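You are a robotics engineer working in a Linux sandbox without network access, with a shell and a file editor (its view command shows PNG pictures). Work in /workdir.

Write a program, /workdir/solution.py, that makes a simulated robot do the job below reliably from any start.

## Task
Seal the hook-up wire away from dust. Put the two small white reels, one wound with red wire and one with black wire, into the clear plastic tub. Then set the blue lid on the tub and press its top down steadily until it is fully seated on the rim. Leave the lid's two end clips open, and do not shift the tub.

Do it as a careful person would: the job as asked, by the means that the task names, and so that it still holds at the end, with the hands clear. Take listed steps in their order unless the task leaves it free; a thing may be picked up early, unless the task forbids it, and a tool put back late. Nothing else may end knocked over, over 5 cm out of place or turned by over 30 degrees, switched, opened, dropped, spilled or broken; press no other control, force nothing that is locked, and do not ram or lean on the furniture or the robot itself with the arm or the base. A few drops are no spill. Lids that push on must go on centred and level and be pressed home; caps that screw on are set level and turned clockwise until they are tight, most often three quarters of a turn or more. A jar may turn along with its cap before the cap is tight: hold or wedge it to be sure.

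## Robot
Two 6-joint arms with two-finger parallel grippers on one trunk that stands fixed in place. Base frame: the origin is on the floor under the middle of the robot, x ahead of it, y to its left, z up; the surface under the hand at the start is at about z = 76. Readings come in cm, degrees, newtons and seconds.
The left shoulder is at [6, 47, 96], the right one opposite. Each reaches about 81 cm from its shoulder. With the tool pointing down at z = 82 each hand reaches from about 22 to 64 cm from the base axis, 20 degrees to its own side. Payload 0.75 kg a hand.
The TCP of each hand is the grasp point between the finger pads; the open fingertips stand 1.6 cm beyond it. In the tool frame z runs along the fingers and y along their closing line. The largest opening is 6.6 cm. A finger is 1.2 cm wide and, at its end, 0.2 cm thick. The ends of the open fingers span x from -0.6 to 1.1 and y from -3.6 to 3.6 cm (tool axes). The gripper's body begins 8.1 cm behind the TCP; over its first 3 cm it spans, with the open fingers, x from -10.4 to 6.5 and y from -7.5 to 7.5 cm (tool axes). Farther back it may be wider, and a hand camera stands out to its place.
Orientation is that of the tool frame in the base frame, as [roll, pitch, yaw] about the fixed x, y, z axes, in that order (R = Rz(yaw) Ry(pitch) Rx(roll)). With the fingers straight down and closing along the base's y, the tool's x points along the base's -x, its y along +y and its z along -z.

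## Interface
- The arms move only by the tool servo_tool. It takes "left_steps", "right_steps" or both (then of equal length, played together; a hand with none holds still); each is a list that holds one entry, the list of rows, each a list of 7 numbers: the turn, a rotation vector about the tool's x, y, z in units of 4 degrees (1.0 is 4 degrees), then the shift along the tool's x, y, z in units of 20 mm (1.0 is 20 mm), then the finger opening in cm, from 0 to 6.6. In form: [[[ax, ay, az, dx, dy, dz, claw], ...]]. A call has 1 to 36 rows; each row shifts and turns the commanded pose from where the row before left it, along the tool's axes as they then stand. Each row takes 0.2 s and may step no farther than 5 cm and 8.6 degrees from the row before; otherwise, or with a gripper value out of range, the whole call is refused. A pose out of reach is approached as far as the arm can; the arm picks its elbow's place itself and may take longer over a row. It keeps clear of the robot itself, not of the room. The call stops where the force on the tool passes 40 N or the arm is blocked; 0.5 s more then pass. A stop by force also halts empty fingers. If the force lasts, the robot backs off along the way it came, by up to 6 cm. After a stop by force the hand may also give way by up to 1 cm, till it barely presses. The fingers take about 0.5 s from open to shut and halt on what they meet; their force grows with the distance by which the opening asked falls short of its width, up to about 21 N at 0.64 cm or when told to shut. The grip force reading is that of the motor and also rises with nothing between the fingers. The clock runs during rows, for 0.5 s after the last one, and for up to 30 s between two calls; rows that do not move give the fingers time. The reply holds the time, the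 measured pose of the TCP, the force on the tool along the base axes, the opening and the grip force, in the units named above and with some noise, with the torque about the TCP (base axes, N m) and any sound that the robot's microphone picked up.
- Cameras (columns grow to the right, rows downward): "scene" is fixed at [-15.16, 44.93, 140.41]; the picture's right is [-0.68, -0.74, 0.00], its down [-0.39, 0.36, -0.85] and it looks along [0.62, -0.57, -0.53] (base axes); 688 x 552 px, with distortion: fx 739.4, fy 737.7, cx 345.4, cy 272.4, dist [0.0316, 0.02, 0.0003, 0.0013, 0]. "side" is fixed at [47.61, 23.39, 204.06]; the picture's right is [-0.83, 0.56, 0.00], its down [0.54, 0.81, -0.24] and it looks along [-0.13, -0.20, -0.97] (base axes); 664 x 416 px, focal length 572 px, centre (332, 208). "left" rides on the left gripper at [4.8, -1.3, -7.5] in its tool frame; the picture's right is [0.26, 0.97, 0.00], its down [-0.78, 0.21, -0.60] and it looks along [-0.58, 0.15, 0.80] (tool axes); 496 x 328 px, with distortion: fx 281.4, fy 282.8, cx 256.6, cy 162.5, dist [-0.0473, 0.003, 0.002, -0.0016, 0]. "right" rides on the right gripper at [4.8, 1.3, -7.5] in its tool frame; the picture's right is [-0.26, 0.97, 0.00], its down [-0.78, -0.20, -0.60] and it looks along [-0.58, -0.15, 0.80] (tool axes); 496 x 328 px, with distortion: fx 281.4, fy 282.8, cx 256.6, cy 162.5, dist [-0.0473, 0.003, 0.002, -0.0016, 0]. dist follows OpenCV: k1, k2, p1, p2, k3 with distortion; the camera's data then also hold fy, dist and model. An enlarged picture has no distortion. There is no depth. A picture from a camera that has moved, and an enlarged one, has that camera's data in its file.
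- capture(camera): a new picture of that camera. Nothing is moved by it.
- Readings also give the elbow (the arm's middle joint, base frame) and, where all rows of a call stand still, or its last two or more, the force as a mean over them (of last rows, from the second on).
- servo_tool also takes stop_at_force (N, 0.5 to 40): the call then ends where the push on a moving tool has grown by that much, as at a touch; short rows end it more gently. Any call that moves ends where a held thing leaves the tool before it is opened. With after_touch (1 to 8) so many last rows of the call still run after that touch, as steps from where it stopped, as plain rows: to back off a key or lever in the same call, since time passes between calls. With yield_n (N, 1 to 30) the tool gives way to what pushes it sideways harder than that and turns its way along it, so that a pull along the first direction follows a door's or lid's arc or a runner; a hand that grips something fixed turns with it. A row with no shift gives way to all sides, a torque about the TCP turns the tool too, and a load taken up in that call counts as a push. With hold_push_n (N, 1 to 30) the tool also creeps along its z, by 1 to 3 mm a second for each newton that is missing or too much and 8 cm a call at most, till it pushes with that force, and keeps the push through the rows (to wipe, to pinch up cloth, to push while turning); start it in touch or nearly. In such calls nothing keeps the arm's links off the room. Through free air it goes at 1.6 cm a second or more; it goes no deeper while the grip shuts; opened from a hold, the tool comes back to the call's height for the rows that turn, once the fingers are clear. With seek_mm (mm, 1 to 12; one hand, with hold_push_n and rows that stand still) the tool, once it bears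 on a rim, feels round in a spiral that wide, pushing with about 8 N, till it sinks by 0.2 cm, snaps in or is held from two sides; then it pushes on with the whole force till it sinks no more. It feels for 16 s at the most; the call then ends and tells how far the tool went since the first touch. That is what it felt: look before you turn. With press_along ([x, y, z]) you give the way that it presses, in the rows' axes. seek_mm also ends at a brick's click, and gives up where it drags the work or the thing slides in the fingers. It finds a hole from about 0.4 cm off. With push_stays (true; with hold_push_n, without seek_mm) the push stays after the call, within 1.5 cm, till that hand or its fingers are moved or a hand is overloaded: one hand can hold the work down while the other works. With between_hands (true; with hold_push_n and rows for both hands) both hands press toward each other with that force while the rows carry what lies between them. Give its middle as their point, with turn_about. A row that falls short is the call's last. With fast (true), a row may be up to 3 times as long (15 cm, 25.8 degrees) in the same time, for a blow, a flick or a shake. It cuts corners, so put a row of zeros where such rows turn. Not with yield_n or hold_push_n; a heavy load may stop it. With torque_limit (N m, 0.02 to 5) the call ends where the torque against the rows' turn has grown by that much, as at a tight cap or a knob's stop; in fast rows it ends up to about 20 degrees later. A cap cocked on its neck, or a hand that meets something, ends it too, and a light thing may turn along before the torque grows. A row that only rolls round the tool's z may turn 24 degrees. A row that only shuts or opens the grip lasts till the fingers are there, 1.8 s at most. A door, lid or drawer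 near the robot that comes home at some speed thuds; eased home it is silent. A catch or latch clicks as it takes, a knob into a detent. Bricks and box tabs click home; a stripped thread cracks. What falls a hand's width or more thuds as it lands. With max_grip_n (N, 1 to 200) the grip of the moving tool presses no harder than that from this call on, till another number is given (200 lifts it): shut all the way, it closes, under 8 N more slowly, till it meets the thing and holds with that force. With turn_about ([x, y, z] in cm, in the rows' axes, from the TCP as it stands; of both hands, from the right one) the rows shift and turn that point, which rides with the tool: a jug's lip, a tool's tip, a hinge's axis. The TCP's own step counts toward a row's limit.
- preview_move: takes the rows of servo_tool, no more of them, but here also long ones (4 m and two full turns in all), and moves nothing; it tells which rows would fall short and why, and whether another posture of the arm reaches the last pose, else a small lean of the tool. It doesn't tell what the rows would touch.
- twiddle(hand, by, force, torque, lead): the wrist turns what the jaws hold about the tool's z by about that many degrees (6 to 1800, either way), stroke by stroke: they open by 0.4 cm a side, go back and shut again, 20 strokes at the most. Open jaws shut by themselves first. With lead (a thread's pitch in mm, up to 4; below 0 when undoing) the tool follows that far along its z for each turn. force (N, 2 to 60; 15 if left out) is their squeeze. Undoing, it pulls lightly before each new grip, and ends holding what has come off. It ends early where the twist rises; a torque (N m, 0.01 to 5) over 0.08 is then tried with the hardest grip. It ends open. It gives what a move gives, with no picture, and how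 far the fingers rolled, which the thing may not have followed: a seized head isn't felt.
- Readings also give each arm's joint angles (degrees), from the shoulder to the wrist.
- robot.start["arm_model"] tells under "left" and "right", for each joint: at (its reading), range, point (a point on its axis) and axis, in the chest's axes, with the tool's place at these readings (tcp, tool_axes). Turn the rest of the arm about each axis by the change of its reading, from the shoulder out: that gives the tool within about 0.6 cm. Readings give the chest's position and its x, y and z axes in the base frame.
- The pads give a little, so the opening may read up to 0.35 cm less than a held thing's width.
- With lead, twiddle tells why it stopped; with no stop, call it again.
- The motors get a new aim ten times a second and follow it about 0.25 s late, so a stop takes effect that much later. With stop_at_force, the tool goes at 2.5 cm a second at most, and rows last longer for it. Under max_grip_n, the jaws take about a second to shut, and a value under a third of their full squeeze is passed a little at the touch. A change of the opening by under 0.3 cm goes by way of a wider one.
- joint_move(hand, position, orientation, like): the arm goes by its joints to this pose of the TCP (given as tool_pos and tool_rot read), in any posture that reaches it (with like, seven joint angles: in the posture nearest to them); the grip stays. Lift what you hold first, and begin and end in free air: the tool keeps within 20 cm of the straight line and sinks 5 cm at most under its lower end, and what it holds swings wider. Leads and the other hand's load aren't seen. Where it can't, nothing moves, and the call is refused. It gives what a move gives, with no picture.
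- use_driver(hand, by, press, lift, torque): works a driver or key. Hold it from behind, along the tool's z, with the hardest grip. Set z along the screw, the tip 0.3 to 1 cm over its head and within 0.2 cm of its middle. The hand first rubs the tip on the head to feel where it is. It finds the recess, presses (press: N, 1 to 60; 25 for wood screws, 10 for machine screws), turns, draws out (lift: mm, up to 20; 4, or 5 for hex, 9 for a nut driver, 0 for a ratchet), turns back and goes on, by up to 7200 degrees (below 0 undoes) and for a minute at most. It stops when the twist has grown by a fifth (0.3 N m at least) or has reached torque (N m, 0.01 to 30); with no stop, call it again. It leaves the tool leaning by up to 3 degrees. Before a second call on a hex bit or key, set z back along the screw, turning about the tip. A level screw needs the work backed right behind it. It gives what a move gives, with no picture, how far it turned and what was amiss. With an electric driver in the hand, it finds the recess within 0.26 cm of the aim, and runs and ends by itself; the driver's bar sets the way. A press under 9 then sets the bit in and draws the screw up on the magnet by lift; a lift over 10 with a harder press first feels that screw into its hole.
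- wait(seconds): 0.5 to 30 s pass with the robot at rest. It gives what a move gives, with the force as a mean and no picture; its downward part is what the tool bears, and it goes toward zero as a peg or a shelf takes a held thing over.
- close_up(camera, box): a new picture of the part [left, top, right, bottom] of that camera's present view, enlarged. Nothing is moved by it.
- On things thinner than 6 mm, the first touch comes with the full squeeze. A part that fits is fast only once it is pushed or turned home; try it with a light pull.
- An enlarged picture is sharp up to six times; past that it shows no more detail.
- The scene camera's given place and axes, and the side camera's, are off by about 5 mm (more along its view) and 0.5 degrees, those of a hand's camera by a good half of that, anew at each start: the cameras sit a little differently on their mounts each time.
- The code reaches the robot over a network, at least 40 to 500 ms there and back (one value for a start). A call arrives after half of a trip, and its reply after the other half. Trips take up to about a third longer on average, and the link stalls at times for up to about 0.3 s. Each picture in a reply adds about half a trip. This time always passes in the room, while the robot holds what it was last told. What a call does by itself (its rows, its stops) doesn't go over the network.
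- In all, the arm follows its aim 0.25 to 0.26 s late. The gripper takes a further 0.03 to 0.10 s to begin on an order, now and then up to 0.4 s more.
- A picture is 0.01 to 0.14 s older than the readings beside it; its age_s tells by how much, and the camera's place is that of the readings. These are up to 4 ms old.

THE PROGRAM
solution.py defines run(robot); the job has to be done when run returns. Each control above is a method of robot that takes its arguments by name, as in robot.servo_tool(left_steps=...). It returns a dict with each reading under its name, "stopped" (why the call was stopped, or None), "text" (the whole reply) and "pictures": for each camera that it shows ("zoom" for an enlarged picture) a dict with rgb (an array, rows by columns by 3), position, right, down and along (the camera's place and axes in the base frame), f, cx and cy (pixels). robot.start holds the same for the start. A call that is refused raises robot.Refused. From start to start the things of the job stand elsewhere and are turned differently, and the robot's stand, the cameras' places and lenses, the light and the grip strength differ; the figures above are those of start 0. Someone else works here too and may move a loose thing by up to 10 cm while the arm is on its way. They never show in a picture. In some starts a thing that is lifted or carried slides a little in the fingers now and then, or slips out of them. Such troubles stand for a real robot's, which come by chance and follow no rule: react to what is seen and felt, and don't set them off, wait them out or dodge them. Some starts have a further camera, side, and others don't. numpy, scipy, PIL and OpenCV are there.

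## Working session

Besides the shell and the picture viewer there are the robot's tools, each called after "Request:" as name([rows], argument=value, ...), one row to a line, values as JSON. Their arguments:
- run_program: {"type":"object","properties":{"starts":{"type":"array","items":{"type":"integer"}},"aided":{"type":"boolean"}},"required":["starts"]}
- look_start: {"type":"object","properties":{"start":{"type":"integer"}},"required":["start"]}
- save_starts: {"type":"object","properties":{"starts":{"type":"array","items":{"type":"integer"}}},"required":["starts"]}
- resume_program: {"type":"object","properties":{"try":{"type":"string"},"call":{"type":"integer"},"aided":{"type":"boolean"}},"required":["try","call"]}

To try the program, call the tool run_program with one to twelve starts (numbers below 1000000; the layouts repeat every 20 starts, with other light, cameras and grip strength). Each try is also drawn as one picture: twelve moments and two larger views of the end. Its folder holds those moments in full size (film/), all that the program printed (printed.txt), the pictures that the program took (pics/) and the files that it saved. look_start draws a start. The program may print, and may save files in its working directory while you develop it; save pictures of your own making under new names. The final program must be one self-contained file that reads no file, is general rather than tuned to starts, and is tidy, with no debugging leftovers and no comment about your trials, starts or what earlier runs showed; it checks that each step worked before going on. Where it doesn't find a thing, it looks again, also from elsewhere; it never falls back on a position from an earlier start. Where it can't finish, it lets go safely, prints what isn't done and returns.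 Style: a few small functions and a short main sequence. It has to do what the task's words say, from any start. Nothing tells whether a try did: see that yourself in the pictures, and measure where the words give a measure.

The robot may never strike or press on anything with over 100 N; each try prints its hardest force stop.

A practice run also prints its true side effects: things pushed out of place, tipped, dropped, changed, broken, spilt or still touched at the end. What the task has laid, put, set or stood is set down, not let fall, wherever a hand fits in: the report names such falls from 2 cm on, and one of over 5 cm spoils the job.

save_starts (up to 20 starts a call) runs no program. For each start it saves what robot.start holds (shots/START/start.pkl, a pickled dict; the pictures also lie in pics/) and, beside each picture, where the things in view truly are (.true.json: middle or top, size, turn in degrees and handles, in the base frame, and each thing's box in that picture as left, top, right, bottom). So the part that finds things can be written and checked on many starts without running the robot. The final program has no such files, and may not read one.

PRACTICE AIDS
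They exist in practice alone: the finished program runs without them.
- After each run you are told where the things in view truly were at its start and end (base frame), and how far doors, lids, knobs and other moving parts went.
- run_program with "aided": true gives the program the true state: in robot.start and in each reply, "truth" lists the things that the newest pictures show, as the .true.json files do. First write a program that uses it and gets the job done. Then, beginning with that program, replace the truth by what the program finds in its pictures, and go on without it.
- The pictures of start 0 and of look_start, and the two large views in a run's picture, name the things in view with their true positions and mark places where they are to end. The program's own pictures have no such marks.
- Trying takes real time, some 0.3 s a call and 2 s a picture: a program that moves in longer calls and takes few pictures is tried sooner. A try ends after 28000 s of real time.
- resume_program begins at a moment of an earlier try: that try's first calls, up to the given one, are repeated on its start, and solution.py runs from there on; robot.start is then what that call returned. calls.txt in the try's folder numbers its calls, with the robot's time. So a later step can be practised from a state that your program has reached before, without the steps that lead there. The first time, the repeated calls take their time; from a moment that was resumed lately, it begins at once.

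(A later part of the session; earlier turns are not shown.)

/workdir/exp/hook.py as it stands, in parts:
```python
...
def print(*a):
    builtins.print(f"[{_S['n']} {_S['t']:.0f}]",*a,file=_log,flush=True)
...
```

View /workdir/runs/034_start712/film.png

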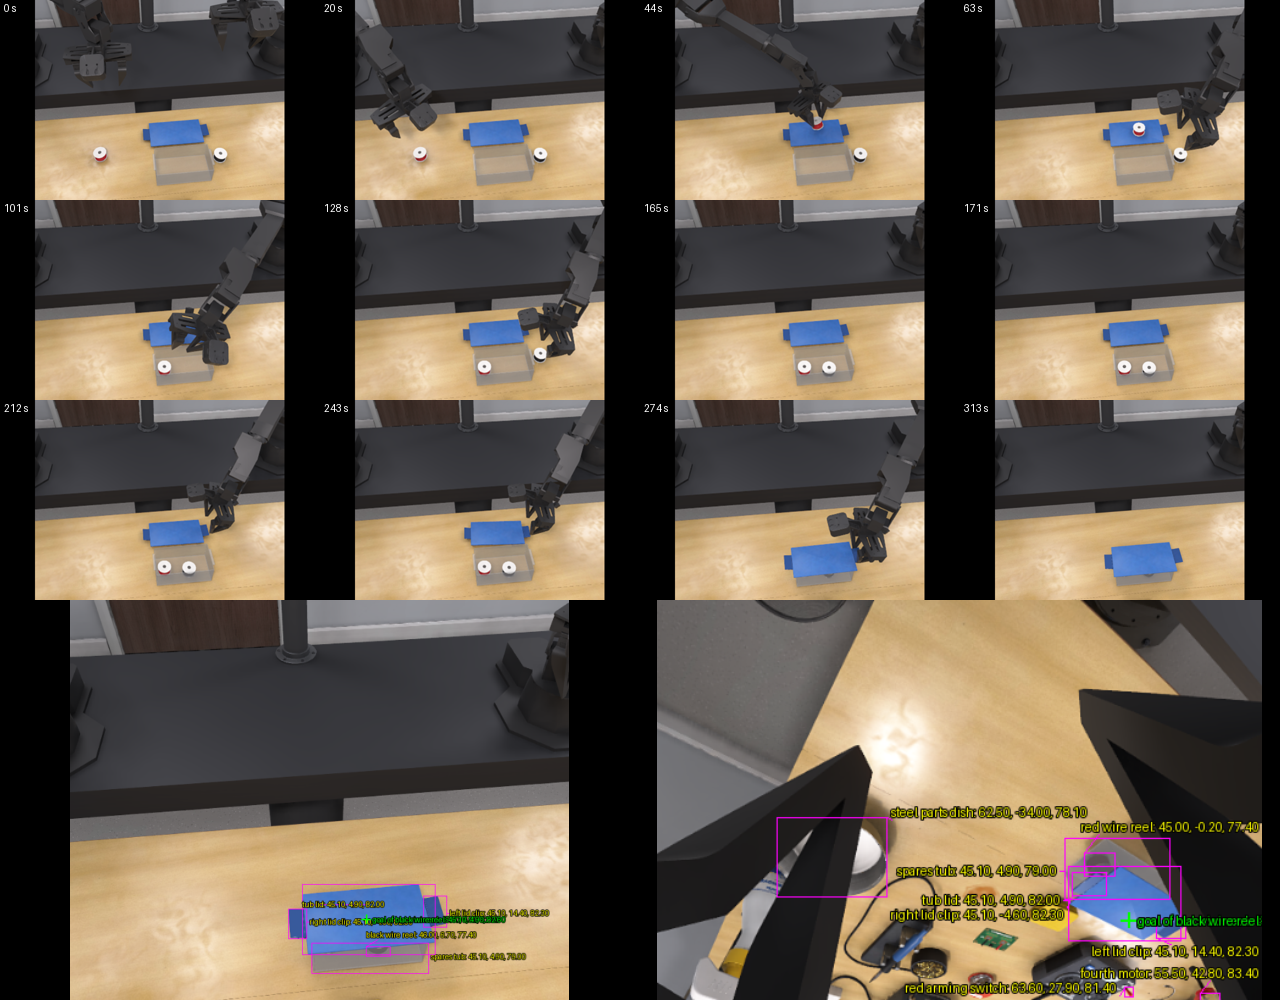

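```bash
cd /workdir && cat runs/034_start712/printed.txt; grep -n -i "left the tool\|stopped" runs/034_start712/calls.txt | head; head -5 runs/034_start712/calls.txt
```

```text
close_tub: stopped in row 11 (left hand): the held thing left the tool; the commanded pose is now the measured one
close_tub: stopped in row 12 (left hand): the held thing left the tool; the commanded pose is now the measured one
1 2.8 s servo_tool
2 5.4 s servo_tool
3 5.5 s capture
4 6.2 s capture
5 7.7 s capture
```

Request:
run_program(starts=[800,801,802,803,804,805,806,807,808,809])

```text
start 800: the program ran to its end; ended at 288 s after 154 calls; force stops 0; side effects: none; picture: runs/035_start800/film.png
truly, at the start (base frame, cm): red wire reel middle [45.7, -16.0, 77.2], turned -177.0 degrees; spares tub middle [46.2, 3.7, 79.0], turned -75.0 degrees; black wire reel middle [47.9, 18.9, 77.2], turned -9.0 degrees; left lid clip middle [32.0, 14.5, 76.7], turned to 99.9 degrees (shut 0.0, open 100.0); tub lid middle [32.0, 5.0, 76.3], turned -90.0 degrees; right lid clip middle [32.0, -4.5, 76.7], turned to 99.9 degrees (shut 0.0, open 100.0); transmitter bind button middle [62.4, 15.7, 80.2], slid to -0.0 (shut 0.0, open 0.2); sponge middle [57.5, 2.5, 76.9]; fourth propeller nut middle [55.5, 42.8, 86.9], turned -90.0 degrees; red arming switch middle [63.6, 27.9, 81.4], turned to -22.0 degrees (shut -22.0, open 22.0); fourth motor middle [55.5, 42.8, 83.4], turned to 0.0 degrees (shut 0.0, open 360.0); yaw stick middle [68.1, 15.9, 82.3], turned to 0.0 degrees (shut -26.0, open 26.0); transmitter power switch middle [68.3, 20.9, 81.4], turned to -22.0 degrees (shut -22.0, open 22.0); throttle stick middle [68.1, 26.0, 81.9], turned to -26.0 degrees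 (shut -26.0, open 26.0); radio transmitter middle [71.9, 20.4, 78.3], turned -98.0 degrees; steel washer middle [60.5, -33.4, 77.5], turned -90.0 degrees
truly, at the end (base frame, cm): red wire reel middle [47.7, -1.2, 77.4], turned -157.0 degrees; spares tub middle [46.3, 3.4, 79.0], turned -75.0 degrees; black wire reel middle [45.2, 6.6, 77.4], turned 89.0 degrees; fourth motor middle [55.5, 42.8, 83.4], turned to 0.0 degrees (shut 0.0, open 360.0); left lid clip middle [43.7, 12.6, 82.3], turned to 100.0 degrees (shut 0.0, open 100.0); right lid clip middle [48.8, -5.7, 82.3], turned to 100.0 degrees (shut 0.0, open 100.0); steel washer middle [60.5, -33.4, 77.5], turned -90.0 degrees; tub lid middle [46.3, 3.4, 82.0], turned -75.0 degrees; steel parts dish middle [62.5, -34.0, 78.1], turned -90.0 degrees
truly, parts that move: left lid clip turns from 0 (shut) to 100 (open) degrees: 99.9 at the start, 98 to 100 on the way, 100 at the end; right lid clip turns from 0 (shut) to 100 (open) degrees: 99.9 at the start, 99.9 to 100 on the way, 100 at the end; transmitter bind button slides from 0 (shut) to 2 (open) mm: -0 at the start, -0 to -0 on the way, -0 at the end; red arming switch turns from -22 (shut) to 22 (open) degrees: -22 at the start, -22 to -22 on the way, -22 at the end; fourth motor turns from 0 (shut) to 360 (open) degrees: 0 at the start, 0 to 0 on the way, 0 at the end; yaw stick turns from -26 (shut) to 26 (open) degrees: 0 at the start, 0 to 0 on the way, 0 at the end; transmitter power switch turns from -22 (shut) to 22 (open) degrees: -22 at the start, -22 to -22 on the way, -22 at the end; throttle stick turns from -26 (shut) to 26 (open) degrees: -26 at the start, -26 to -26 on the way, -26 at the end

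start 801: the program ran to its end; ended at 240 s after 121 calls; force stops 0; side effects: none; picture: runs/035_start801/film.png
truly, at the start (base frame, cm): red wire reel middle [42.2, -11.8, 77.2], turned 175.0 degrees; spares tub middle [45.0, 0.0, 79.0], turned -90.0 degrees; black wire reel middle [33.8, 16.4, 77.2], turned 165.0 degrees; right lid clip middle [32.0, -9.5, 76.7], turned to 99.9 degrees (shut 0.0, open 100.0); tub lid middle [32.0, 0.0, 76.3], turned -90.0 degrees; left lid clip middle [32.0, 9.5, 76.7], turned to 99.9 degrees (shut 0.0, open 100.0); sponge middle [57.5, -2.5, 76.9]
truly, at the end (base frame, cm): red wire reel middle [46.4, 5.6, 77.4], turned 88.0 degrees; spares tub middle [45.1, 0.6, 79.0], turned -90.0 degrees; black wire reel middle [46.5, -1.1, 77.4], turned -119.0 degrees; fourth propeller nut middle [55.5, 37.8, 86.9], turned -90.0 degrees; fourth motor middle [55.5, 37.8, 83.4], turned to 0.0 degrees (shut 0.0, open 360.0); left lid clip middle [45.1, 10.0, 82.3], turned to 100.0 degrees (shut 0.0, open 100.0); right lid clip middle [45.1, -8.9, 82.3], turned to 100.0 degrees (shut 0.0, open 100.0); steel parts dish middle [62.5, -39.0, 78.1], turned -90.0 degrees; red arming switch middle [63.6, 22.9, 81.4], turned to -22.0 degrees (shut -22.0, open 22.0); tub lid middle [45.1, 0.6, 82.0], turned -90.0 degrees; radio module middle [61.9, 54.5, 84.4], turned -40.0 degrees
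truly, parts that move: right lid clip turns from 0 (shut) to 100 (open) degrees: 99.9 at the start, 98 to 100 on the way, 100 at the end; left lid clip turns from 0 (shut) to 100 (open) degrees: 99.9 at the start, 99.9 to 100 on the way, 100 at the end; fourth motor turns from 0 (shut) to 360 (open) degrees: 0 at the start, 0 to 0 on the way, 0 at the end; red arming switch turns from -22 (shut) to 22 (open) degrees: -22 at the start, -22 to -22 on the way, -22 at the end; transmitter bind button slides from 0 (shut) to 2 (open) mm: -0 at the start, -0 to -0 on the way, -0 at the end; yaw stick turns from -26 (shut) to 26 (open) degrees: 0 at the start, 0 to 0 on the way, 0 at the end; transmitter power switch turns from -22 (shut) to 22 (open) degrees: -22 at the start, -22 to -22 on the way, -22 at the end; throttle stick turns from -26 (shut) to 26 (open) degrees: -26 at the start, -26 to -26 on the way, -26 at the end

start 802: the program ran to its end; ended at 293 s after 171 calls; force stops 0; side effects: none; picture: runs/035_start802/film.png
truly, at the start (base frame, cm): red wire reel middle [45.7, -17.8, 77.2], turned -17.0 degrees; spares tub middle [46.5, 7.6, 79.0], turned -179.0 degrees; black wire reel middle [30.3, 19.8, 77.2], turned 77.0 degrees; right lid clip middle [32.0, -9.5, 76.7], turned to 99.9 degrees (shut 0.0, open 100.0); tub lid middle [32.0, 0.0, 76.3], turned -90.0 degrees; left lid clip middle [32.0, 9.5, 76.7], turned to 99.9 degrees (shut 0.0, open 100.0); fourth propeller nut middle [55.5, 37.8, 86.9], turned -90.0 degrees; fourth motor middle [55.5, 37.8, 83.4], turned to 0.0 degrees (shut 0.0, open 360.0); sponge middle [57.5, -2.5, 76.9]; red arming switch middle [63.6, 22.9, 81.4], turned to -22.0 degrees (shut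 -22.0, open 22.0); transmitter bind button middle [62.4, 10.7, 80.2], slid to -0.0 (shut 0.0, open 0.2)
truly, at the end (base frame, cm): red wire reel middle [51.8, 7.8, 77.4], turned -139.0 degrees; spares tub middle [46.8, 7.7, 79.0], turned -178.0 degrees; black wire reel middle [45.1, 7.2, 77.4], turned 41.0 degrees; fourth propeller nut middle [55.5, 37.8, 86.9], turned -90.0 degrees; fourth motor middle [55.5, 37.8, 83.4], turned to 0.0 degrees (shut 0.0, open 360.0); left lid clip middle [37.3, 7.5, 82.3], turned to 100.0 degrees (shut 0.0, open 100.0); tub lid middle [46.8, 7.7, 82.0], turned 2.0 degrees; steel parts dish middle [62.5, -39.0, 78.1], turned -90.0 degrees; red arming switch middle [63.6, 22.9, 81.4], turned to -22.0 degrees (shut -22.0, open 22.0); radio module middle [61.9, 54.5, 84.4], turned -40.0 degrees
truly, parts that move: right lid clip turns from 0 (shut) to 100 (open) degrees: 99.9 at the start, 99.9 to 100 on the way, 100 at the end; left lid clip turns from 0 (shut) to 100 (open) degrees: 99.9 at the start, 98.1 to 100 on the way, 100 at the end; fourth motor turns from 0 (shut) to 360 (open) degrees: 0 at the start, 0 to 0 on the way, 0 at the end; red arming switch turns from -22 (shut) to 22 (open) degrees: -22 at the start, -22 to -22 on the way, -22 at the end; transmitter bind button slides from 0 (shut) to 2 (open) mm: -0 at the start, -0 to -0 on the way, -0 at the end; yaw stick turns from -26 (shut) to 26 (open) degrees: 0 at the start, 0 to 0 on the way, 0 at the end; throttle stick turns from -26 (shut) to 26 (open) degrees: -26 at the start, -26 to -26 on the way, -26 at the end; transmitter power switch turns from -22 (shut) to 22 (open) degrees: -22 at the start, -22 to -22 on the way, -22 at the end
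close_tub: stopped in row 13 (left hand): the held thing left the tool; the commanded pose is now the measured one

start 803: the program ran to its end; ended at 320 s after 155 calls; force stops 0; side effects: none; picture: runs/035_start803/film.png
truly, at the start (base frame, cm): red wire reel middle [35.2, -17.3, 77.2], turned 180.0 degrees; spares tub middle [46.1, 7.6, 79.0], turned 104.0 degrees; black wire reel middle [43.3, 20.2, 77.2], turned 82.0 degrees; right lid clip middle [32.0, -4.5, 76.7], turned to 99.9 degrees (shut 0.0, open 100.0); left lid clip middle [32.0, 14.5, 76.7], turned to 99.9 degrees (shut 0.0, open 100.0); tub lid middle [32.0, 5.0, 76.3], turned -90.0 degrees; fourth propeller nut middle [55.5, 42.8, 86.9], turned -90.0 degrees; fourth motor middle [55.5, 42.8, 83.4], turned to 0.0 degrees (shut 0.0, open 360.0); red arming switch middle [63.6, 27.9, 81.4], turned to -22.0 degrees (shut -22.0, open 22.0); transmitter bind button middle [62.4, 15.7, 80.2], slid to -0.0 (shut 0.0, open 0.2); throttle stick middle [68.1, 26.0, 81.9], turned to -26.0 degrees (shut -26.0, open 26.0); yaw stick middle [68.1, 15.9, 82.3], turned to 0.0 degrees (shut -26.0, open 26.0); transmitter power switch middle [68.3, 20.9, 81.4], turned to -22.0 degrees (shut -22.0, open 22.0); sponge middle [57.5, 2.5, 76.9]; radio transmitter middle [71.9, 20.4, 78.3], turned -98.0 degrees
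truly, at the end (base frame, cm): red wire reel middle [46.6, 8.8, 77.4], turned -156.0 degrees; spares tub middle [46.2, 7.3, 79.0], turned 104.0 degrees; black wire reel middle [47.6, 2.2, 77.4], turned 167.0 degrees; left lid clip middle [43.9, 16.4, 82.3], turned to 100.0 degrees (shut 0.0, open 100.0); fourth propeller nut middle [55.5, 42.8, 86.9], turned -90.0 degrees; fourth motor middle [55.5, 42.8, 83.4], turned to 0.0 degrees (shut 0.0, open 360.0); tub lid middle [46.1, 7.2, 81.9], turned -76.0 degrees; steel parts dish middle [62.5, -34.0, 78.1], turned -90.0 degrees
truly, parts that move: right lid clip turns from 0 (shut) to 100 (open) degrees: 99.9 at the start, 99.9 to 100 on the way, 100 at the end; left lid clip turns from 0 (shut) to 100 (open) degrees: 99.9 at the start, 98.1 to 100 on the way, 100 at the end; fourth motor turns from 0 (shut) to 360 (open) degrees: 0 at the start, 0 to 0 on the way, 0 at the end; red arming switch turns from -22 (shut) to 22 (open) degrees: -22 at the start, -22 to -22 on the way, -22 at the end; transmitter bind button slides from 0 (shut) to 2 (open) mm: -0 at the start, -0 to -0 on the way, -0 at the end; throttle stick turns from -26 (shut) to 26 (open) degrees: -26 at the start, -26 to -26 on the way, -26 at the end; yaw stick turns from -26 (shut) to 26 (open) degrees: 0 at the start, 0 to 0 on the way, 0 at the end; transmitter power switch turns from -22 (shut) to 22 (open) degrees: -22 at the start, -22 to -22 on the way, -22 at the end

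start 804: the program ran to its end; ended at 305 s after 143 calls; force stops 0; side effects: none; picture: runs/035_start804/film.png
truly, at the start (base frame, cm): red wire reel middle [42.9, -17.4, 77.2], turned 91.0 degrees; spares tub middle [47.3, -3.2, 79.0], turned -83.0 degrees; black wire reel middle [37.5, 10.2, 77.2], turned 66.0 degrees; left lid clip middle [32.0, 4.5, 76.7], turned to 99.9 degrees (shut 0.0, open 100.0); right lid clip middle [32.0, -14.5, 76.7], turned to 99.9 degrees (shut 0.0, open 100.0); tub lid middle [32.0, -5.0, 76.3], turned -90.0 degrees; transmitter bind button middle [62.4, 5.7, 80.2], slid to -0.0 (shut 0.0, open 0.2); fourth propeller nut middle [55.5, 32.8, 86.9], turned -90.0 degrees; red arming switch middle [63.6, 17.9, 81.4], turned to -22.0 degrees (shut -22.0, open 22.0); fourth motor middle [55.5, 32.8, 83.4], turned to 0.0 degrees (shut 0.0, open 360.0); sponge middle [57.5, -7.5, 76.9]; yaw stick middle [68.1, 5.9, 82.3], turned to 0.0 degrees (shut -26.0, open 26.0); transmitter power switch middle [68.3, 11.0, 81.4], turned to -22.0 degrees (shut -22.0, open 22.0); throttle stick middle [68.1, 16.0, 81.9], turned to -26.0 degrees (shut -26.0, open 26.0); radio transmitter middle [71.9, 10.5, 78.3], turned -98.0 degrees
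truly, at the end (base frame, cm): red wire reel middle [48.5, 1.5, 77.4], turned 33.0 degrees; spares tub middle [47.5, -3.4, 79.0], turned -83.0 degrees; black wire reel middle [47.9, -8.7, 78.1], turned -62.0 degrees; fourth propeller nut middle [55.5, 32.8, 86.9], turned -90.0 degrees; fourth motor middle [55.5, 32.8, 83.4], turned to 0.0 degrees (shut 0.0, open 360.0); right lid clip middle [48.6, -12.8, 82.3], turned to 100.0 degrees (shut 0.0, open 100.0); left lid clip middle [46.3, 6.0, 82.3], turned to 100.0 degrees (shut 0.0, open 100.0); radio module middle [61.9, 49.5, 84.4], turned -40.0 degrees; tub lid middle [47.5, -3.4, 82.0], turned -83.0 degrees
truly, parts that move: left lid clip turns from 0 (shut) to 100 (open) degrees: 99.9 at the start, 98 to 100 on the way, 100 at the end; right lid clip turns from 0 (shut) to 100 (open) degrees: 99.9 at the start, 99.9 to 100 on the way, 100 at the end; transmitter bind button slides from 0 (shut) to 2 (open) mm: -0 at the start, -0 to -0 on the way, -0 at the end; red arming switch turns from -22 (shut) to 22 (open) degrees: -22 at the start, -22 to -22 on the way, -22 at the end; fourth motor turns from 0 (shut) to 360 (open) degrees: 0 at the start, 0 to 0 on the way, 0 at the end; yaw stick turns from -26 (shut) to 26 (open) degrees: 0 at the start, 0 to 0 on the way, 0 at the end; transmitter power switch turns from -22 (shut) to 22 (open) degrees: -22 at the start, -22 to -22 on the way, -22 at the end; throttle stick turns from -26 (shut) to 26 (open) degrees: -26 at the start, -26 to -26 on the way, -26 at the end
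stow_reels: stopped in row 6 (right hand): the held thing left the tool; the commanded pose is now the measured one
close_tub: stopped in row 14 (left hand): the held thing left the tool; the commanded pose is now the measured one

start 805: the program ran to its end; ended at 224 s after 121 calls; force stops 0; side effects: none; picture: runs/035_start805/film.png
truly, at the start (base frame, cm): red wire reel middle [35.5, -8.2, 77.2], turned 123.0 degrees; spares tub middle [46.3, 3.8, 79.0], turned -89.0 degrees; black wire reel middle [37.8, 18.3, 77.2], turned -17.0 degrees; right lid clip middle [32.0, -4.5, 76.7], turned to 99.9 degrees (shut 0.0, open 100.0); left lid clip middle [32.0, 14.5, 76.7], turned to 99.9 degrees (shut 0.0, open 100.0); tub lid middle [32.0, 5.0, 76.3], turned -90.0 degrees; sponge middle [57.5, 2.5, 76.9]; transmitter bind button middle [62.4, 15.7, 80.2], slid to -0.0 (shut 0.0, open 0.2); red arming switch middle [63.6, 27.9, 81.4], turned to -22.0 degrees (shut -22.0, open 22.0); fourth propeller nut middle [55.5, 42.8, 86.9], turned -90.0 degrees; yaw stick middle [68.1, 15.9, 82.3], turned to 0.0 degrees (shut -26.0, open 26.0); fourth motor middle [55.5, 42.8, 83.4], turned to 0.0 degrees (shut 0.0, open 360.0); transmitter power switch middle [68.3, 21.0, 81.4], turned to -22.0 degrees (shut -22.0, open 22.0); throttle stick middle [68.1, 26.0, 81.9], turned to -26.0 degrees (shut -26.0, open 26.0); radio transmitter middle [71.9, 20.5, 78.3], turned -98.0 degrees; green power board middle [70.0, 0.0, 76.2], turned -84.0 degrees
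truly, at the end (base frame, cm): red wire reel middle [47.7, -1.6, 77.4], turned -173.0 degrees; spares tub middle [46.4, 3.7, 79.0], turned -88.0 degrees; black wire reel middle [47.7, 4.1, 77.4], turned 2.0 degrees; fourth motor middle [55.5, 42.8, 83.4], turned to 0.0 degrees (shut 0.0, open 360.0); left lid clip middle [46.2, 13.2, 82.3], turned to 100.0 degrees (shut 0.0, open 100.0); right lid clip middle [46.6, -5.8, 82.3], turned to 100.0 degrees (shut 0.0, open 100.0); tub lid middle [46.4, 3.7, 82.0], turned -89.0 degrees; red arming switch middle [63.6, 27.9, 81.4], turned to -22.0 degrees (shut -22.0, open 22.0); steel parts dish middle [62.5, -34.0, 78.1], turned -90.0 degrees
truly, parts that move: right lid clip turns from 0 (shut) to 100 (open) degrees: 99.9 at the start, 99.9 to 100 on the way, 100 at the end; left lid clip turns from 0 (shut) to 100 (open) degrees: 99.9 at the start, 98.1 to 100 on the way, 100 at the end; transmitter bind button slides from 0 (shut) to 2 (open) mm: -0 at the start, -0 to -0 on the way, -0 at the end; red arming switch turns from -22 (shut) to 22 (open) degrees: -22 at the start, -22 to -22 on the way, -22 at the end; yaw stick turns from -26 (shut) to 26 (open) degrees: 0 at the start, 0 to 0 on the way, 0 at the end; fourth motor turns from 0 (shut) to 360 (open) degrees: 0 at the start, 0 to 0 on the way, 0 at the end; transmitter power switch turns from -22 (shut) to 22 (open) degrees: -22 at the start, -22 to -22 on the way, -22 at the end; throttle stick turns from -26 (shut) to 26 (open) degrees: -26 at the start, -26 to -26 on the way, -26 at the end

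start 806: the program ran to its end; ended at 298 s after 149 calls; force stops 0; side effects: none; picture: runs/035_start806/film.png
truly, at the start (base frame, cm): red wire reel middle [45.5, -14.7, 77.2], turned 141.0 degrees; spares tub middle [45.0, 5.0, 79.0], turned -90.0 degrees; black wire reel middle [36.0, 20.4, 77.2], turned 90.0 degrees; right lid clip middle [32.0, -4.5, 76.7], turned to 99.9 degrees (shut 0.0, open 100.0); left lid clip middle [32.0, 14.5, 76.7], turned to 99.9 degrees (shut 0.0, open 100.0); tub lid middle [32.0, 5.0, 76.3], turned -90.0 degrees; transmitter bind button middle [62.4, 15.7, 80.2], slid to -0.0 (shut 0.0, open 0.2); sponge middle [57.5, 2.5, 76.9]; red arming switch middle [63.6, 27.9, 81.4], turned to -22.0 degrees (shut -22.0, open 22.0); yaw stick middle [68.1, 15.9, 82.3], turned to 0.0 degrees (shut -26.0, open 26.0); fourth motor middle [55.5, 42.8, 83.4], turned to 0.0 degrees (shut 0.0, open 360.0); throttle stick middle [68.1, 26.0, 81.9], turned to -26.0 degrees (shut -26.0, open 26.0)
truly, at the end (base frame, cm): red wire reel middle [45.5, -0.3, 77.4], turned 116.0 degrees; spares tub middle [45.0, 4.9, 79.0], turned -90.0 degrees; black wire reel middle [46.2, 6.6, 77.4], turned 179.0 degrees; fourth propeller nut middle [55.5, 42.8, 86.9], turned -90.0 degrees; fourth motor middle [55.5, 42.8, 83.4], turned to 0.0 degrees (shut 0.0, open 360.0); left lid clip middle [45.0, 14.4, 82.3], turned to 100.0 degrees (shut 0.0, open 100.0); right lid clip middle [45.0, -4.6, 82.3], turned to 100.0 degrees (shut 0.0, open 100.0); tub lid middle [45.0, 4.9, 82.0], turned -90.0 degrees; red arming switch middle [63.6, 27.9, 81.4], turned to -22.0 degrees (shut -22.0, open 22.0)
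truly, parts that move: right lid clip turns from 0 (shut) to 100 (open) degrees: 99.9 at the start, 99.9 to 100 on the way, 100 at the end; left lid clip turns from 0 (shut) to 100 (open) degrees: 99.9 at the start, 98.1 to 100 on the way, 100 at the end; transmitter bind button slides from 0 (shut) to 2 (open) mm: -0 at the start, -0 to -0 on the way, -0 at the end; red arming switch turns from -22 (shut) to 22 (open) degrees: -22 at the start, -22 to -22 on the way, -22 at the end; yaw stick turns from -26 (shut) to 26 (open) degrees: 0 at the start, 0 to 0 on the way, 0 at the end; fourth motor turns from 0 (shut) to 360 (open) degrees: 0 at the start, 0 to 0 on the way, 0 at the end; throttle stick turns from -26 (shut) to 26 (open) degrees: -26 at the start, -26 to -26 on the way, -26 at the end; transmitter power switch turns from -22 (shut) to 22 (open) degrees: -22 at the start, -22 to -22 on the way, -22 at the end

start 807: the program ran to its end; ended at 255 s after 151 calls; force stops 1, the hardest at 40 N; side effects: none; picture: runs/035_start807/film.png
truly, at the start (base frame, cm): red wire reel middle [46.0, -14.4, 77.2], turned -90.0 degrees; spares tub middle [47.8, 3.6, 79.0], turned 87.0 degrees; black wire reel middle [42.1, 17.0, 77.2], turned -91.0 degrees; right lid clip middle [32.0, -4.5, 76.7], turned to 99.9 degrees (shut 0.0, open 100.0); tub lid middle [32.0, 5.0, 76.3], turned -90.0 degrees; left lid clip middle [32.0, 14.5, 76.7], turned to 99.9 degrees (shut 0.0, open 100.0); fourth propeller nut middle [55.5, 42.8, 86.9], turned -90.0 degrees
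truly, at the end (base frame, cm): red wire reel middle [49.0, -1.6, 77.4], turned -114.0 degrees; spares tub middle [47.7, 3.7, 79.0], turned 87.0 degrees; black wire reel middle [48.9, 3.8, 77.4], turned -30.0 degrees; fourth propeller nut middle [55.5, 42.8, 86.9], turned -90.0 degrees; fourth motor middle [55.5, 42.8, 83.4], turned to 0.0 degrees (shut 0.0, open 360.0); left lid clip middle [48.1, 13.2, 82.3], turned to 100.0 degrees (shut 0.0, open 100.0); right lid clip middle [47.3, -5.8, 82.3], turned to 100.0 degrees (shut 0.0, open 100.0); red arming switch middle [63.6, 27.9, 81.4], turned to -22.0 degrees (shut -22.0, open 22.0); tub lid middle [47.7, 3.7, 81.9], turned -93.0 degrees; steel parts dish middle [62.5, -34.0, 78.1], turned -90.0 degrees
truly, parts that move: right lid clip turns from 0 (shut) to 100 (open) degrees: 99.9 at the start, 99.9 to 100 on the way, 100 at the end; left lid clip turns from 0 (shut) to 100 (open) degrees: 99.9 at the start, 98.1 to 100 on the way, 100 at the end; fourth motor turns from 0 (shut) to 360 (open) degrees: 0 at the start, 0 to 0 on the way, 0 at the end; transmitter bind button slides from 0 (shut) to 2 (open) mm: -0 at the start, -0 to -0 on the way, -0 at the end; yaw stick turns from -26 (shut) to 26 (open) degrees: 0 at the start, 0 to 0 on the way, 0 at the end; transmitter power switch turns from -22 (shut) to 22 (open) degrees: -22 at the start, -22 to -22 on the way, -22 at the end; throttle stick turns from -26 (shut) to 26 (open) degrees: -26 at the start, -26 to -26 on the way, -26 at the end; red arming switch turns from -22 (shut) to 22 (open) degrees: -22 at the start, -22 to -22 on the way, -22 at the end

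start 808: the program ran to its end; ended at 248 s after 124 calls; force stops 0; side effects: none; picture: runs/035_start808/film.png
truly, at the start (base frame, cm): red wire reel middle [68.3, 44.4, 77.2], turned -48.0 degrees; spares tub middle [61.3, 59.5, 79.0], turned 134.0 degrees; black wire reel middle [45.3, 76.2, 77.2], turned 83.0 degrees; tub lid middle [47.4, 54.4, 76.3], turned -45.0 degrees; left lid clip middle [40.7, 61.2, 76.7], turned to 99.9 degrees (shut 0.0, open 100.0); right lid clip middle [54.1, 47.7, 76.7], turned to 99.9 degrees (shut 0.0, open 100.0)
truly, at the end (base frame, cm): red wire reel middle [60.2, 59.9, 77.4], turned -30.0 degrees; spares tub middle [61.5, 59.5, 79.0], turned 134.0 degrees; black wire reel middle [65.2, 56.0, 77.4], turned 86.0 degrees
truly, parts that move: left lid clip turns from 0 (shut) to 100 (open) degrees: 99.9 at the start, 98 to 100 on the way, 100 at the end; right lid clip turns from 0 (shut) to 100 (open) degrees: 99.9 at the start, 99.9 to 100 on the way, 100 at the end; transmitter bind button slides from 0 (shut) to 2 (open) mm: -0 at the start, -0 to -0 on the way, -0 at the end; yaw stick turns from -26 (shut) to 26 (open) degrees: 0 at the start, 0 to 0 on the way, 0 at the end; transmitter power switch turns from -22 (shut) to 22 (open) degrees: -22 at the start, -22 to -22 on the way, -22 at the end; red arming switch turns from -22 (shut) to 22 (open) degrees: -22 at the start, -22 to -22 on the way, -22 at the end; throttle stick turns from -26 (shut) to 26 (open) degrees: -26 at the start, -26 to -26 on the way, -26 at the end; fourth motor turns from 0 (shut) to 360 (open) degrees: 0 at the start, 0 to 0 on the way, 0 at the end

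start 809: the program ran to its end; ended at 252 s after 140 calls; force stops 0; side effects: none; picture: runs/035_start809/film.png
truly, at the start (base frame, cm): red wire reel middle [38.8, -12.6, 77.2], turned -132.0 degrees; spares tub middle [45.8, 5.7, 79.0], turned -92.0 degrees; black wire reel middle [39.9, 19.7, 77.2], turned 47.0 degrees; right lid clip middle [32.0, -4.5, 76.7], turned to 99.9 degrees (shut 0.0, open 100.0); tub lid middle [32.0, 5.0, 76.3], turned -90.0 degrees; left lid clip middle [32.0, 14.5, 76.7], turned to 99.9 degrees (shut 0.0, open 100.0); sponge middle [57.5, 2.5, 76.9]; steel parts dish middle [62.5, -34.0, 78.1], turned -90.0 degrees
truly, at the end (base frame, cm): red wire reel middle [44.8, 0.6, 77.4], turned -100.0 degrees; spares tub middle [45.8, 5.6, 79.0], turned -92.0 degrees; black wire reel middle [46.8, 7.0, 77.4], turned 101.0 degrees; left lid clip middle [46.1, 15.0, 82.3], turned to 100.0 degrees (shut 0.0, open 100.0); tub lid middle [45.7, 5.5, 81.9], turned -92.0 degrees; red arming switch middle [63.6, 27.9, 81.4], turned to -22.0 degrees (shut -22.0, open 22.0); right lid clip middle [45.3, -3.9, 82.3], turned to 100.0 degrees (shut 0.0, open 100.0); steel parts dish middle [62.5, -34.0, 78.1], turned -90.0 degrees
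truly, parts that move: right lid clip turns from 0 (shut) to 100 (open) degrees: 99.9 at the start, 99.9 to 100 on the way, 100 at the end; left lid clip turns from 0 (shut) to 100 (open) degrees: 99.9 at the start, 98 to 100 on the way, 100 at the end; red arming switch turns from -22 (shut) to 22 (open) degrees: -22 at the start, -22 to -22 on the way, -22 at the end; transmitter bind button slides from 0 (shut) to 2 (open) mm: -0 at the start, -0 to -0 on the way, -0 at the end; yaw stick turns from -26 (shut) to 26 (open) degrees: 0 at the start, 0 to 0 on the way, 0 at the end; throttle stick turns from -26 (shut) to 26 (open) degrees: -26 at the start, -26 to -26 on the way, -26 at the end; flux remover spray trigger turns from 0 (shut) to 20 (open) degrees: -0 at the start, -0 to -0 on the way, -0 at the end
close_tub: stopped in row 14 (left hand): the held thing left the tool; the commanded pose is now the measured one
```

View /workdir/runs/035_start808/film.png

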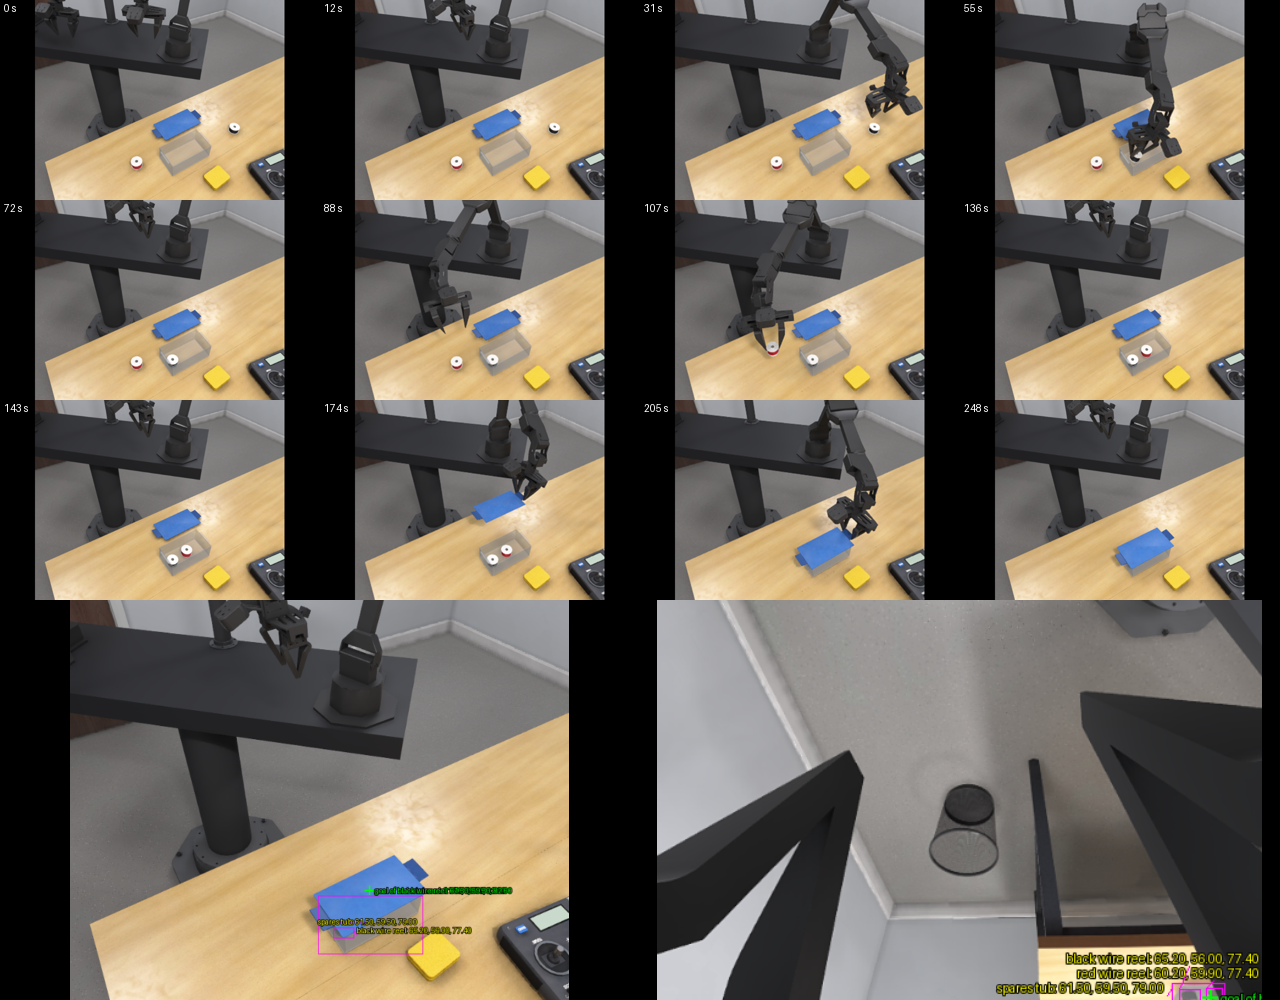

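View /workdir/runs/035_start804/film.png

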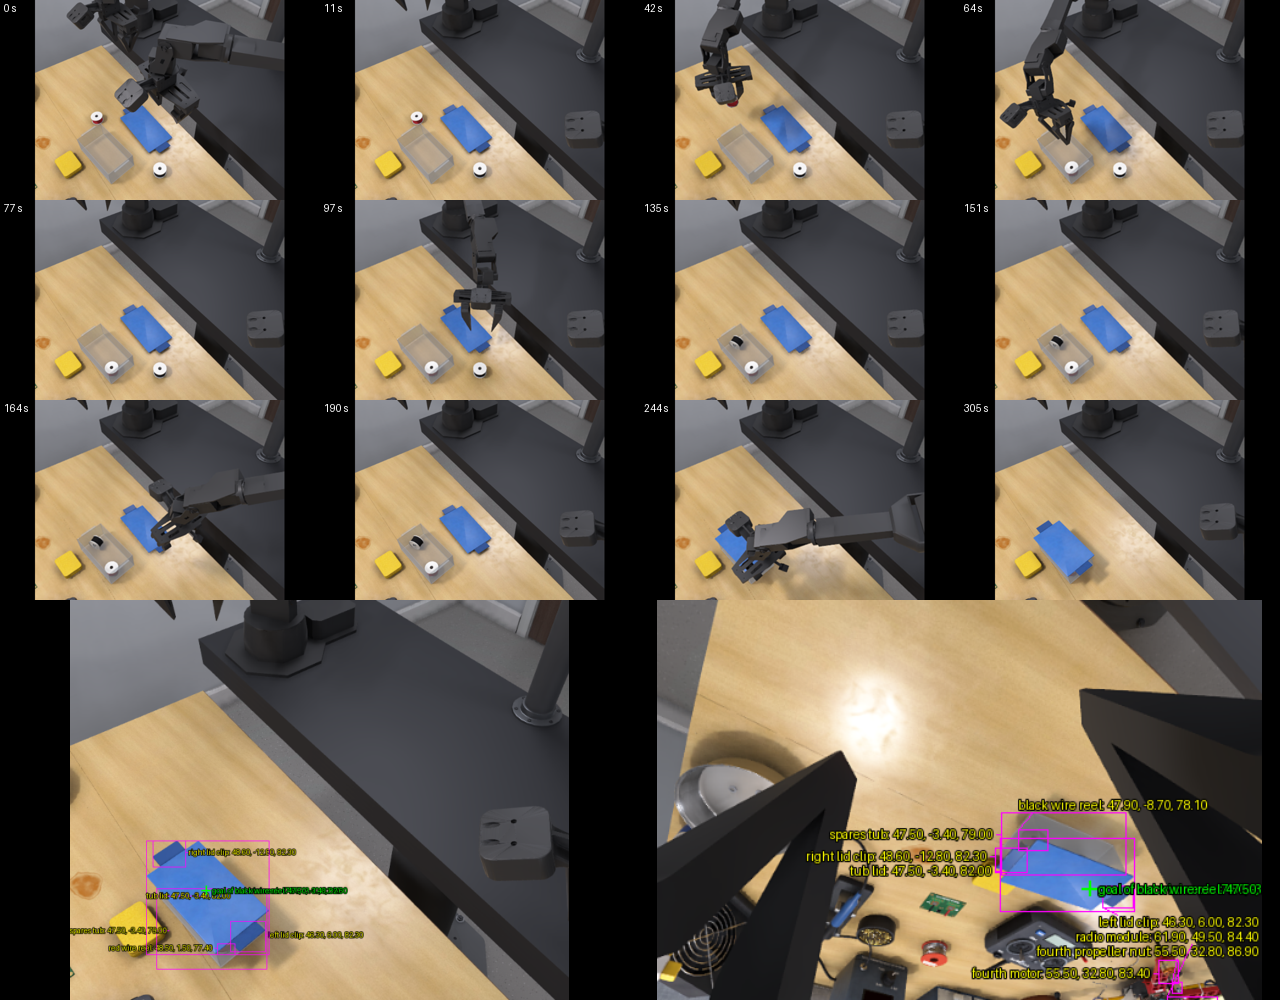

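View /workdir/runs/035_start807/film.png

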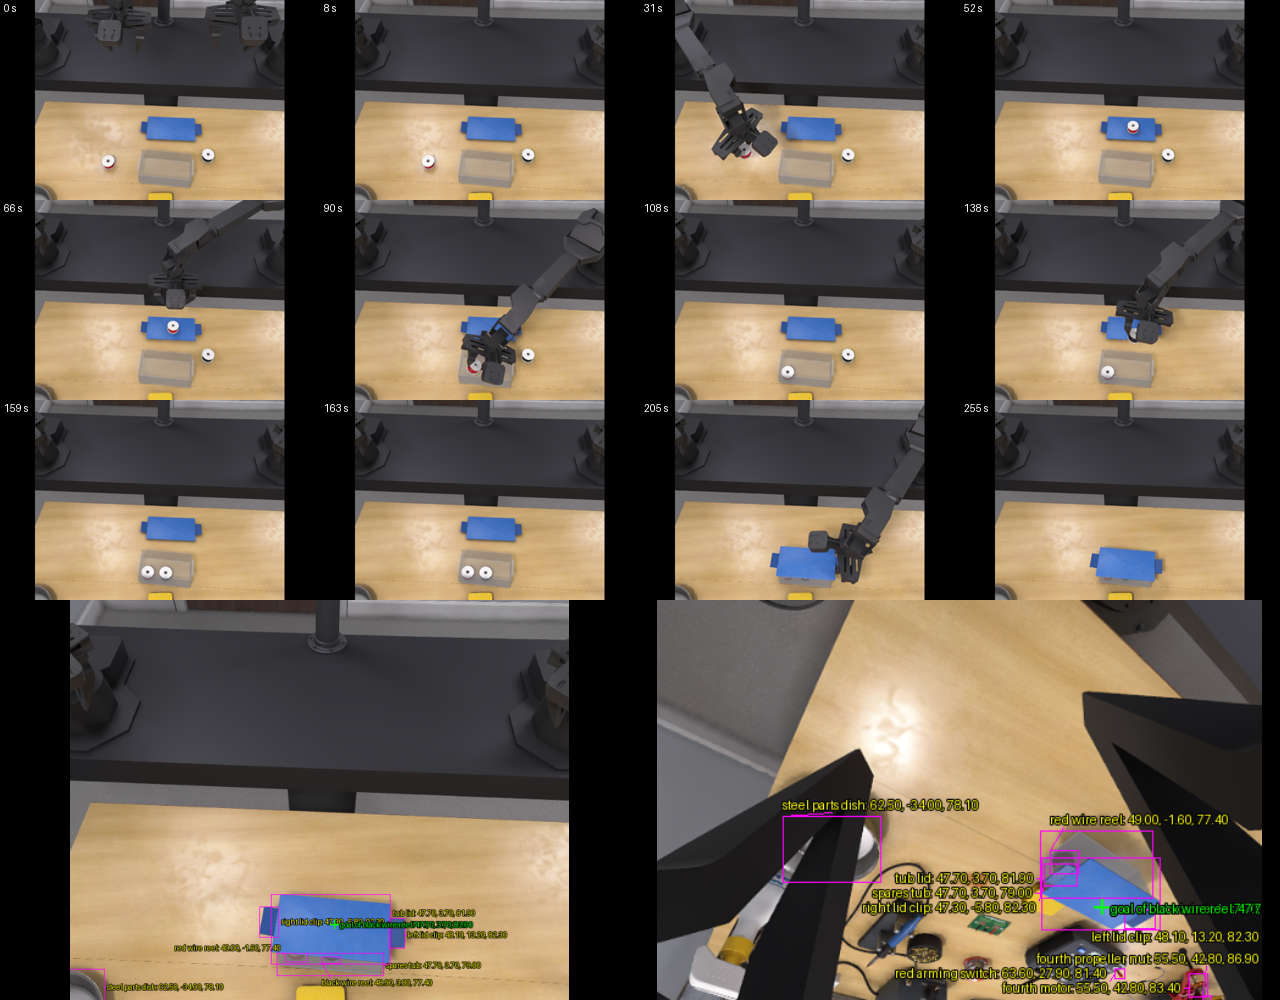

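```bash
cd /workdir && ls runs/035_start807 runs/035_start807/pics | head -60; tail -45 runs/035_start807/calls.txt | tr '\n' ';'; ls runs/035_start808/pics | tail -6
```

```text
runs/035_start807:
calls.txt
film
film.png
pics
printed.txt
solution.py

runs/035_start807/pics:
000_left.json
000_left.png
000_right.json
000_right.png
000_scene.json
000_scene.png
000_side.json
000_side.png
004_scene.json
004_scene.png
005_scene.json
005_scene.png
006_scene.json
006_scene.png
009_right.json
009_right.png
011_right.json
011_right.png
012_right.json
012_right.png
017_right.json
017_right.png
027_right.json
027_right.png
040_scene.json
040_scene.png
041_scene.json
041_scene.png
042_scene.json
042_scene.png
045_left.json
045_left.png
049_left.json
049_left.png
051_left.json
051_left.png
056_left.json
056_left.png
063_left.json
063_left.png
066_left.json
066_left.png
078_left.json
078_left.png
081_scene.json
081_scene.png
082_scene.json
082_scene.png
083_scene.json
083_scene.png
086_left.json
107 172.7 s servo_tool;108 172.7 s capture;109 175.5 s servo_tool;110 177.3 s servo_tool;111 177.3 s capture;112 179.0 s servo_tool;113 180.2 s servo_tool;114 181.2 s servo_tool;115 182.1 s servo_tool;116 183.0 s servo_tool;117 184.5 s servo_tool;118 187.8 s servo_tool;119 187.9 s capture;120 191.8 s servo_tool;121 193.6 s servo_tool;122 193.6 s capture;123 195.6 s servo_tool;124 195.6 s capture;125 197.6 s servo_tool;126 199.6 s servo_tool;127 201.7 s servo_tool;128 205.0 s servo_tool;129 207.6 s servo_tool;130 211.8 s servo_tool;131 212.9 s servo_tool;132 213.9 s servo_tool;133 216.1 s servo_tool;134 217.3 s servo_tool;135 217.3 s capture;136 219.7 s servo_tool;137 221.3 s servo_tool;138 222.9 s servo_tool;139 224.6 s servo_tool;140 226.4 s servo_tool;141 228.9 s servo_tool;142 232.1 s servo_tool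;143 234.7 s servo_tool;144 237.1 s servo_tool;145 239.6 s servo_tool;146 245.3 s servo_tool;147 246.7 s servo_tool;148 248.0 s servo_tool;149 249.8 s servo_tool;150 249.9 s capture;151 254.7 s servo_tool;120_left.json
120_left.png
134_left.json
134_left.png
151_left.json
151_left.png
```

```bash
cd /workdir; ls runs/035_start808/film; python3 - <<'E'
from PIL import Image
import glob
f=sorted(glob.glob('runs/035_start808/film/*.png')); print(f[-3:], [Image.open(x).size for x in f[-3:]])
E
```

```text
v4 built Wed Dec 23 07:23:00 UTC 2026
00_0s.png
01_12s.png
02_31s.png
03_55s.png
04_72s.png
05_88s.png
06_107s.png
07_136s.png
08_143s.png
09_174s.png
10_205s.png
11_248s.png
['runs/035_start808/film/09_174s.png', 'runs/035_start808/film/10_205s.png', 'runs/035_start808/film/11_248s.png'] [(640, 400), (640, 400), (640, 400)]
```

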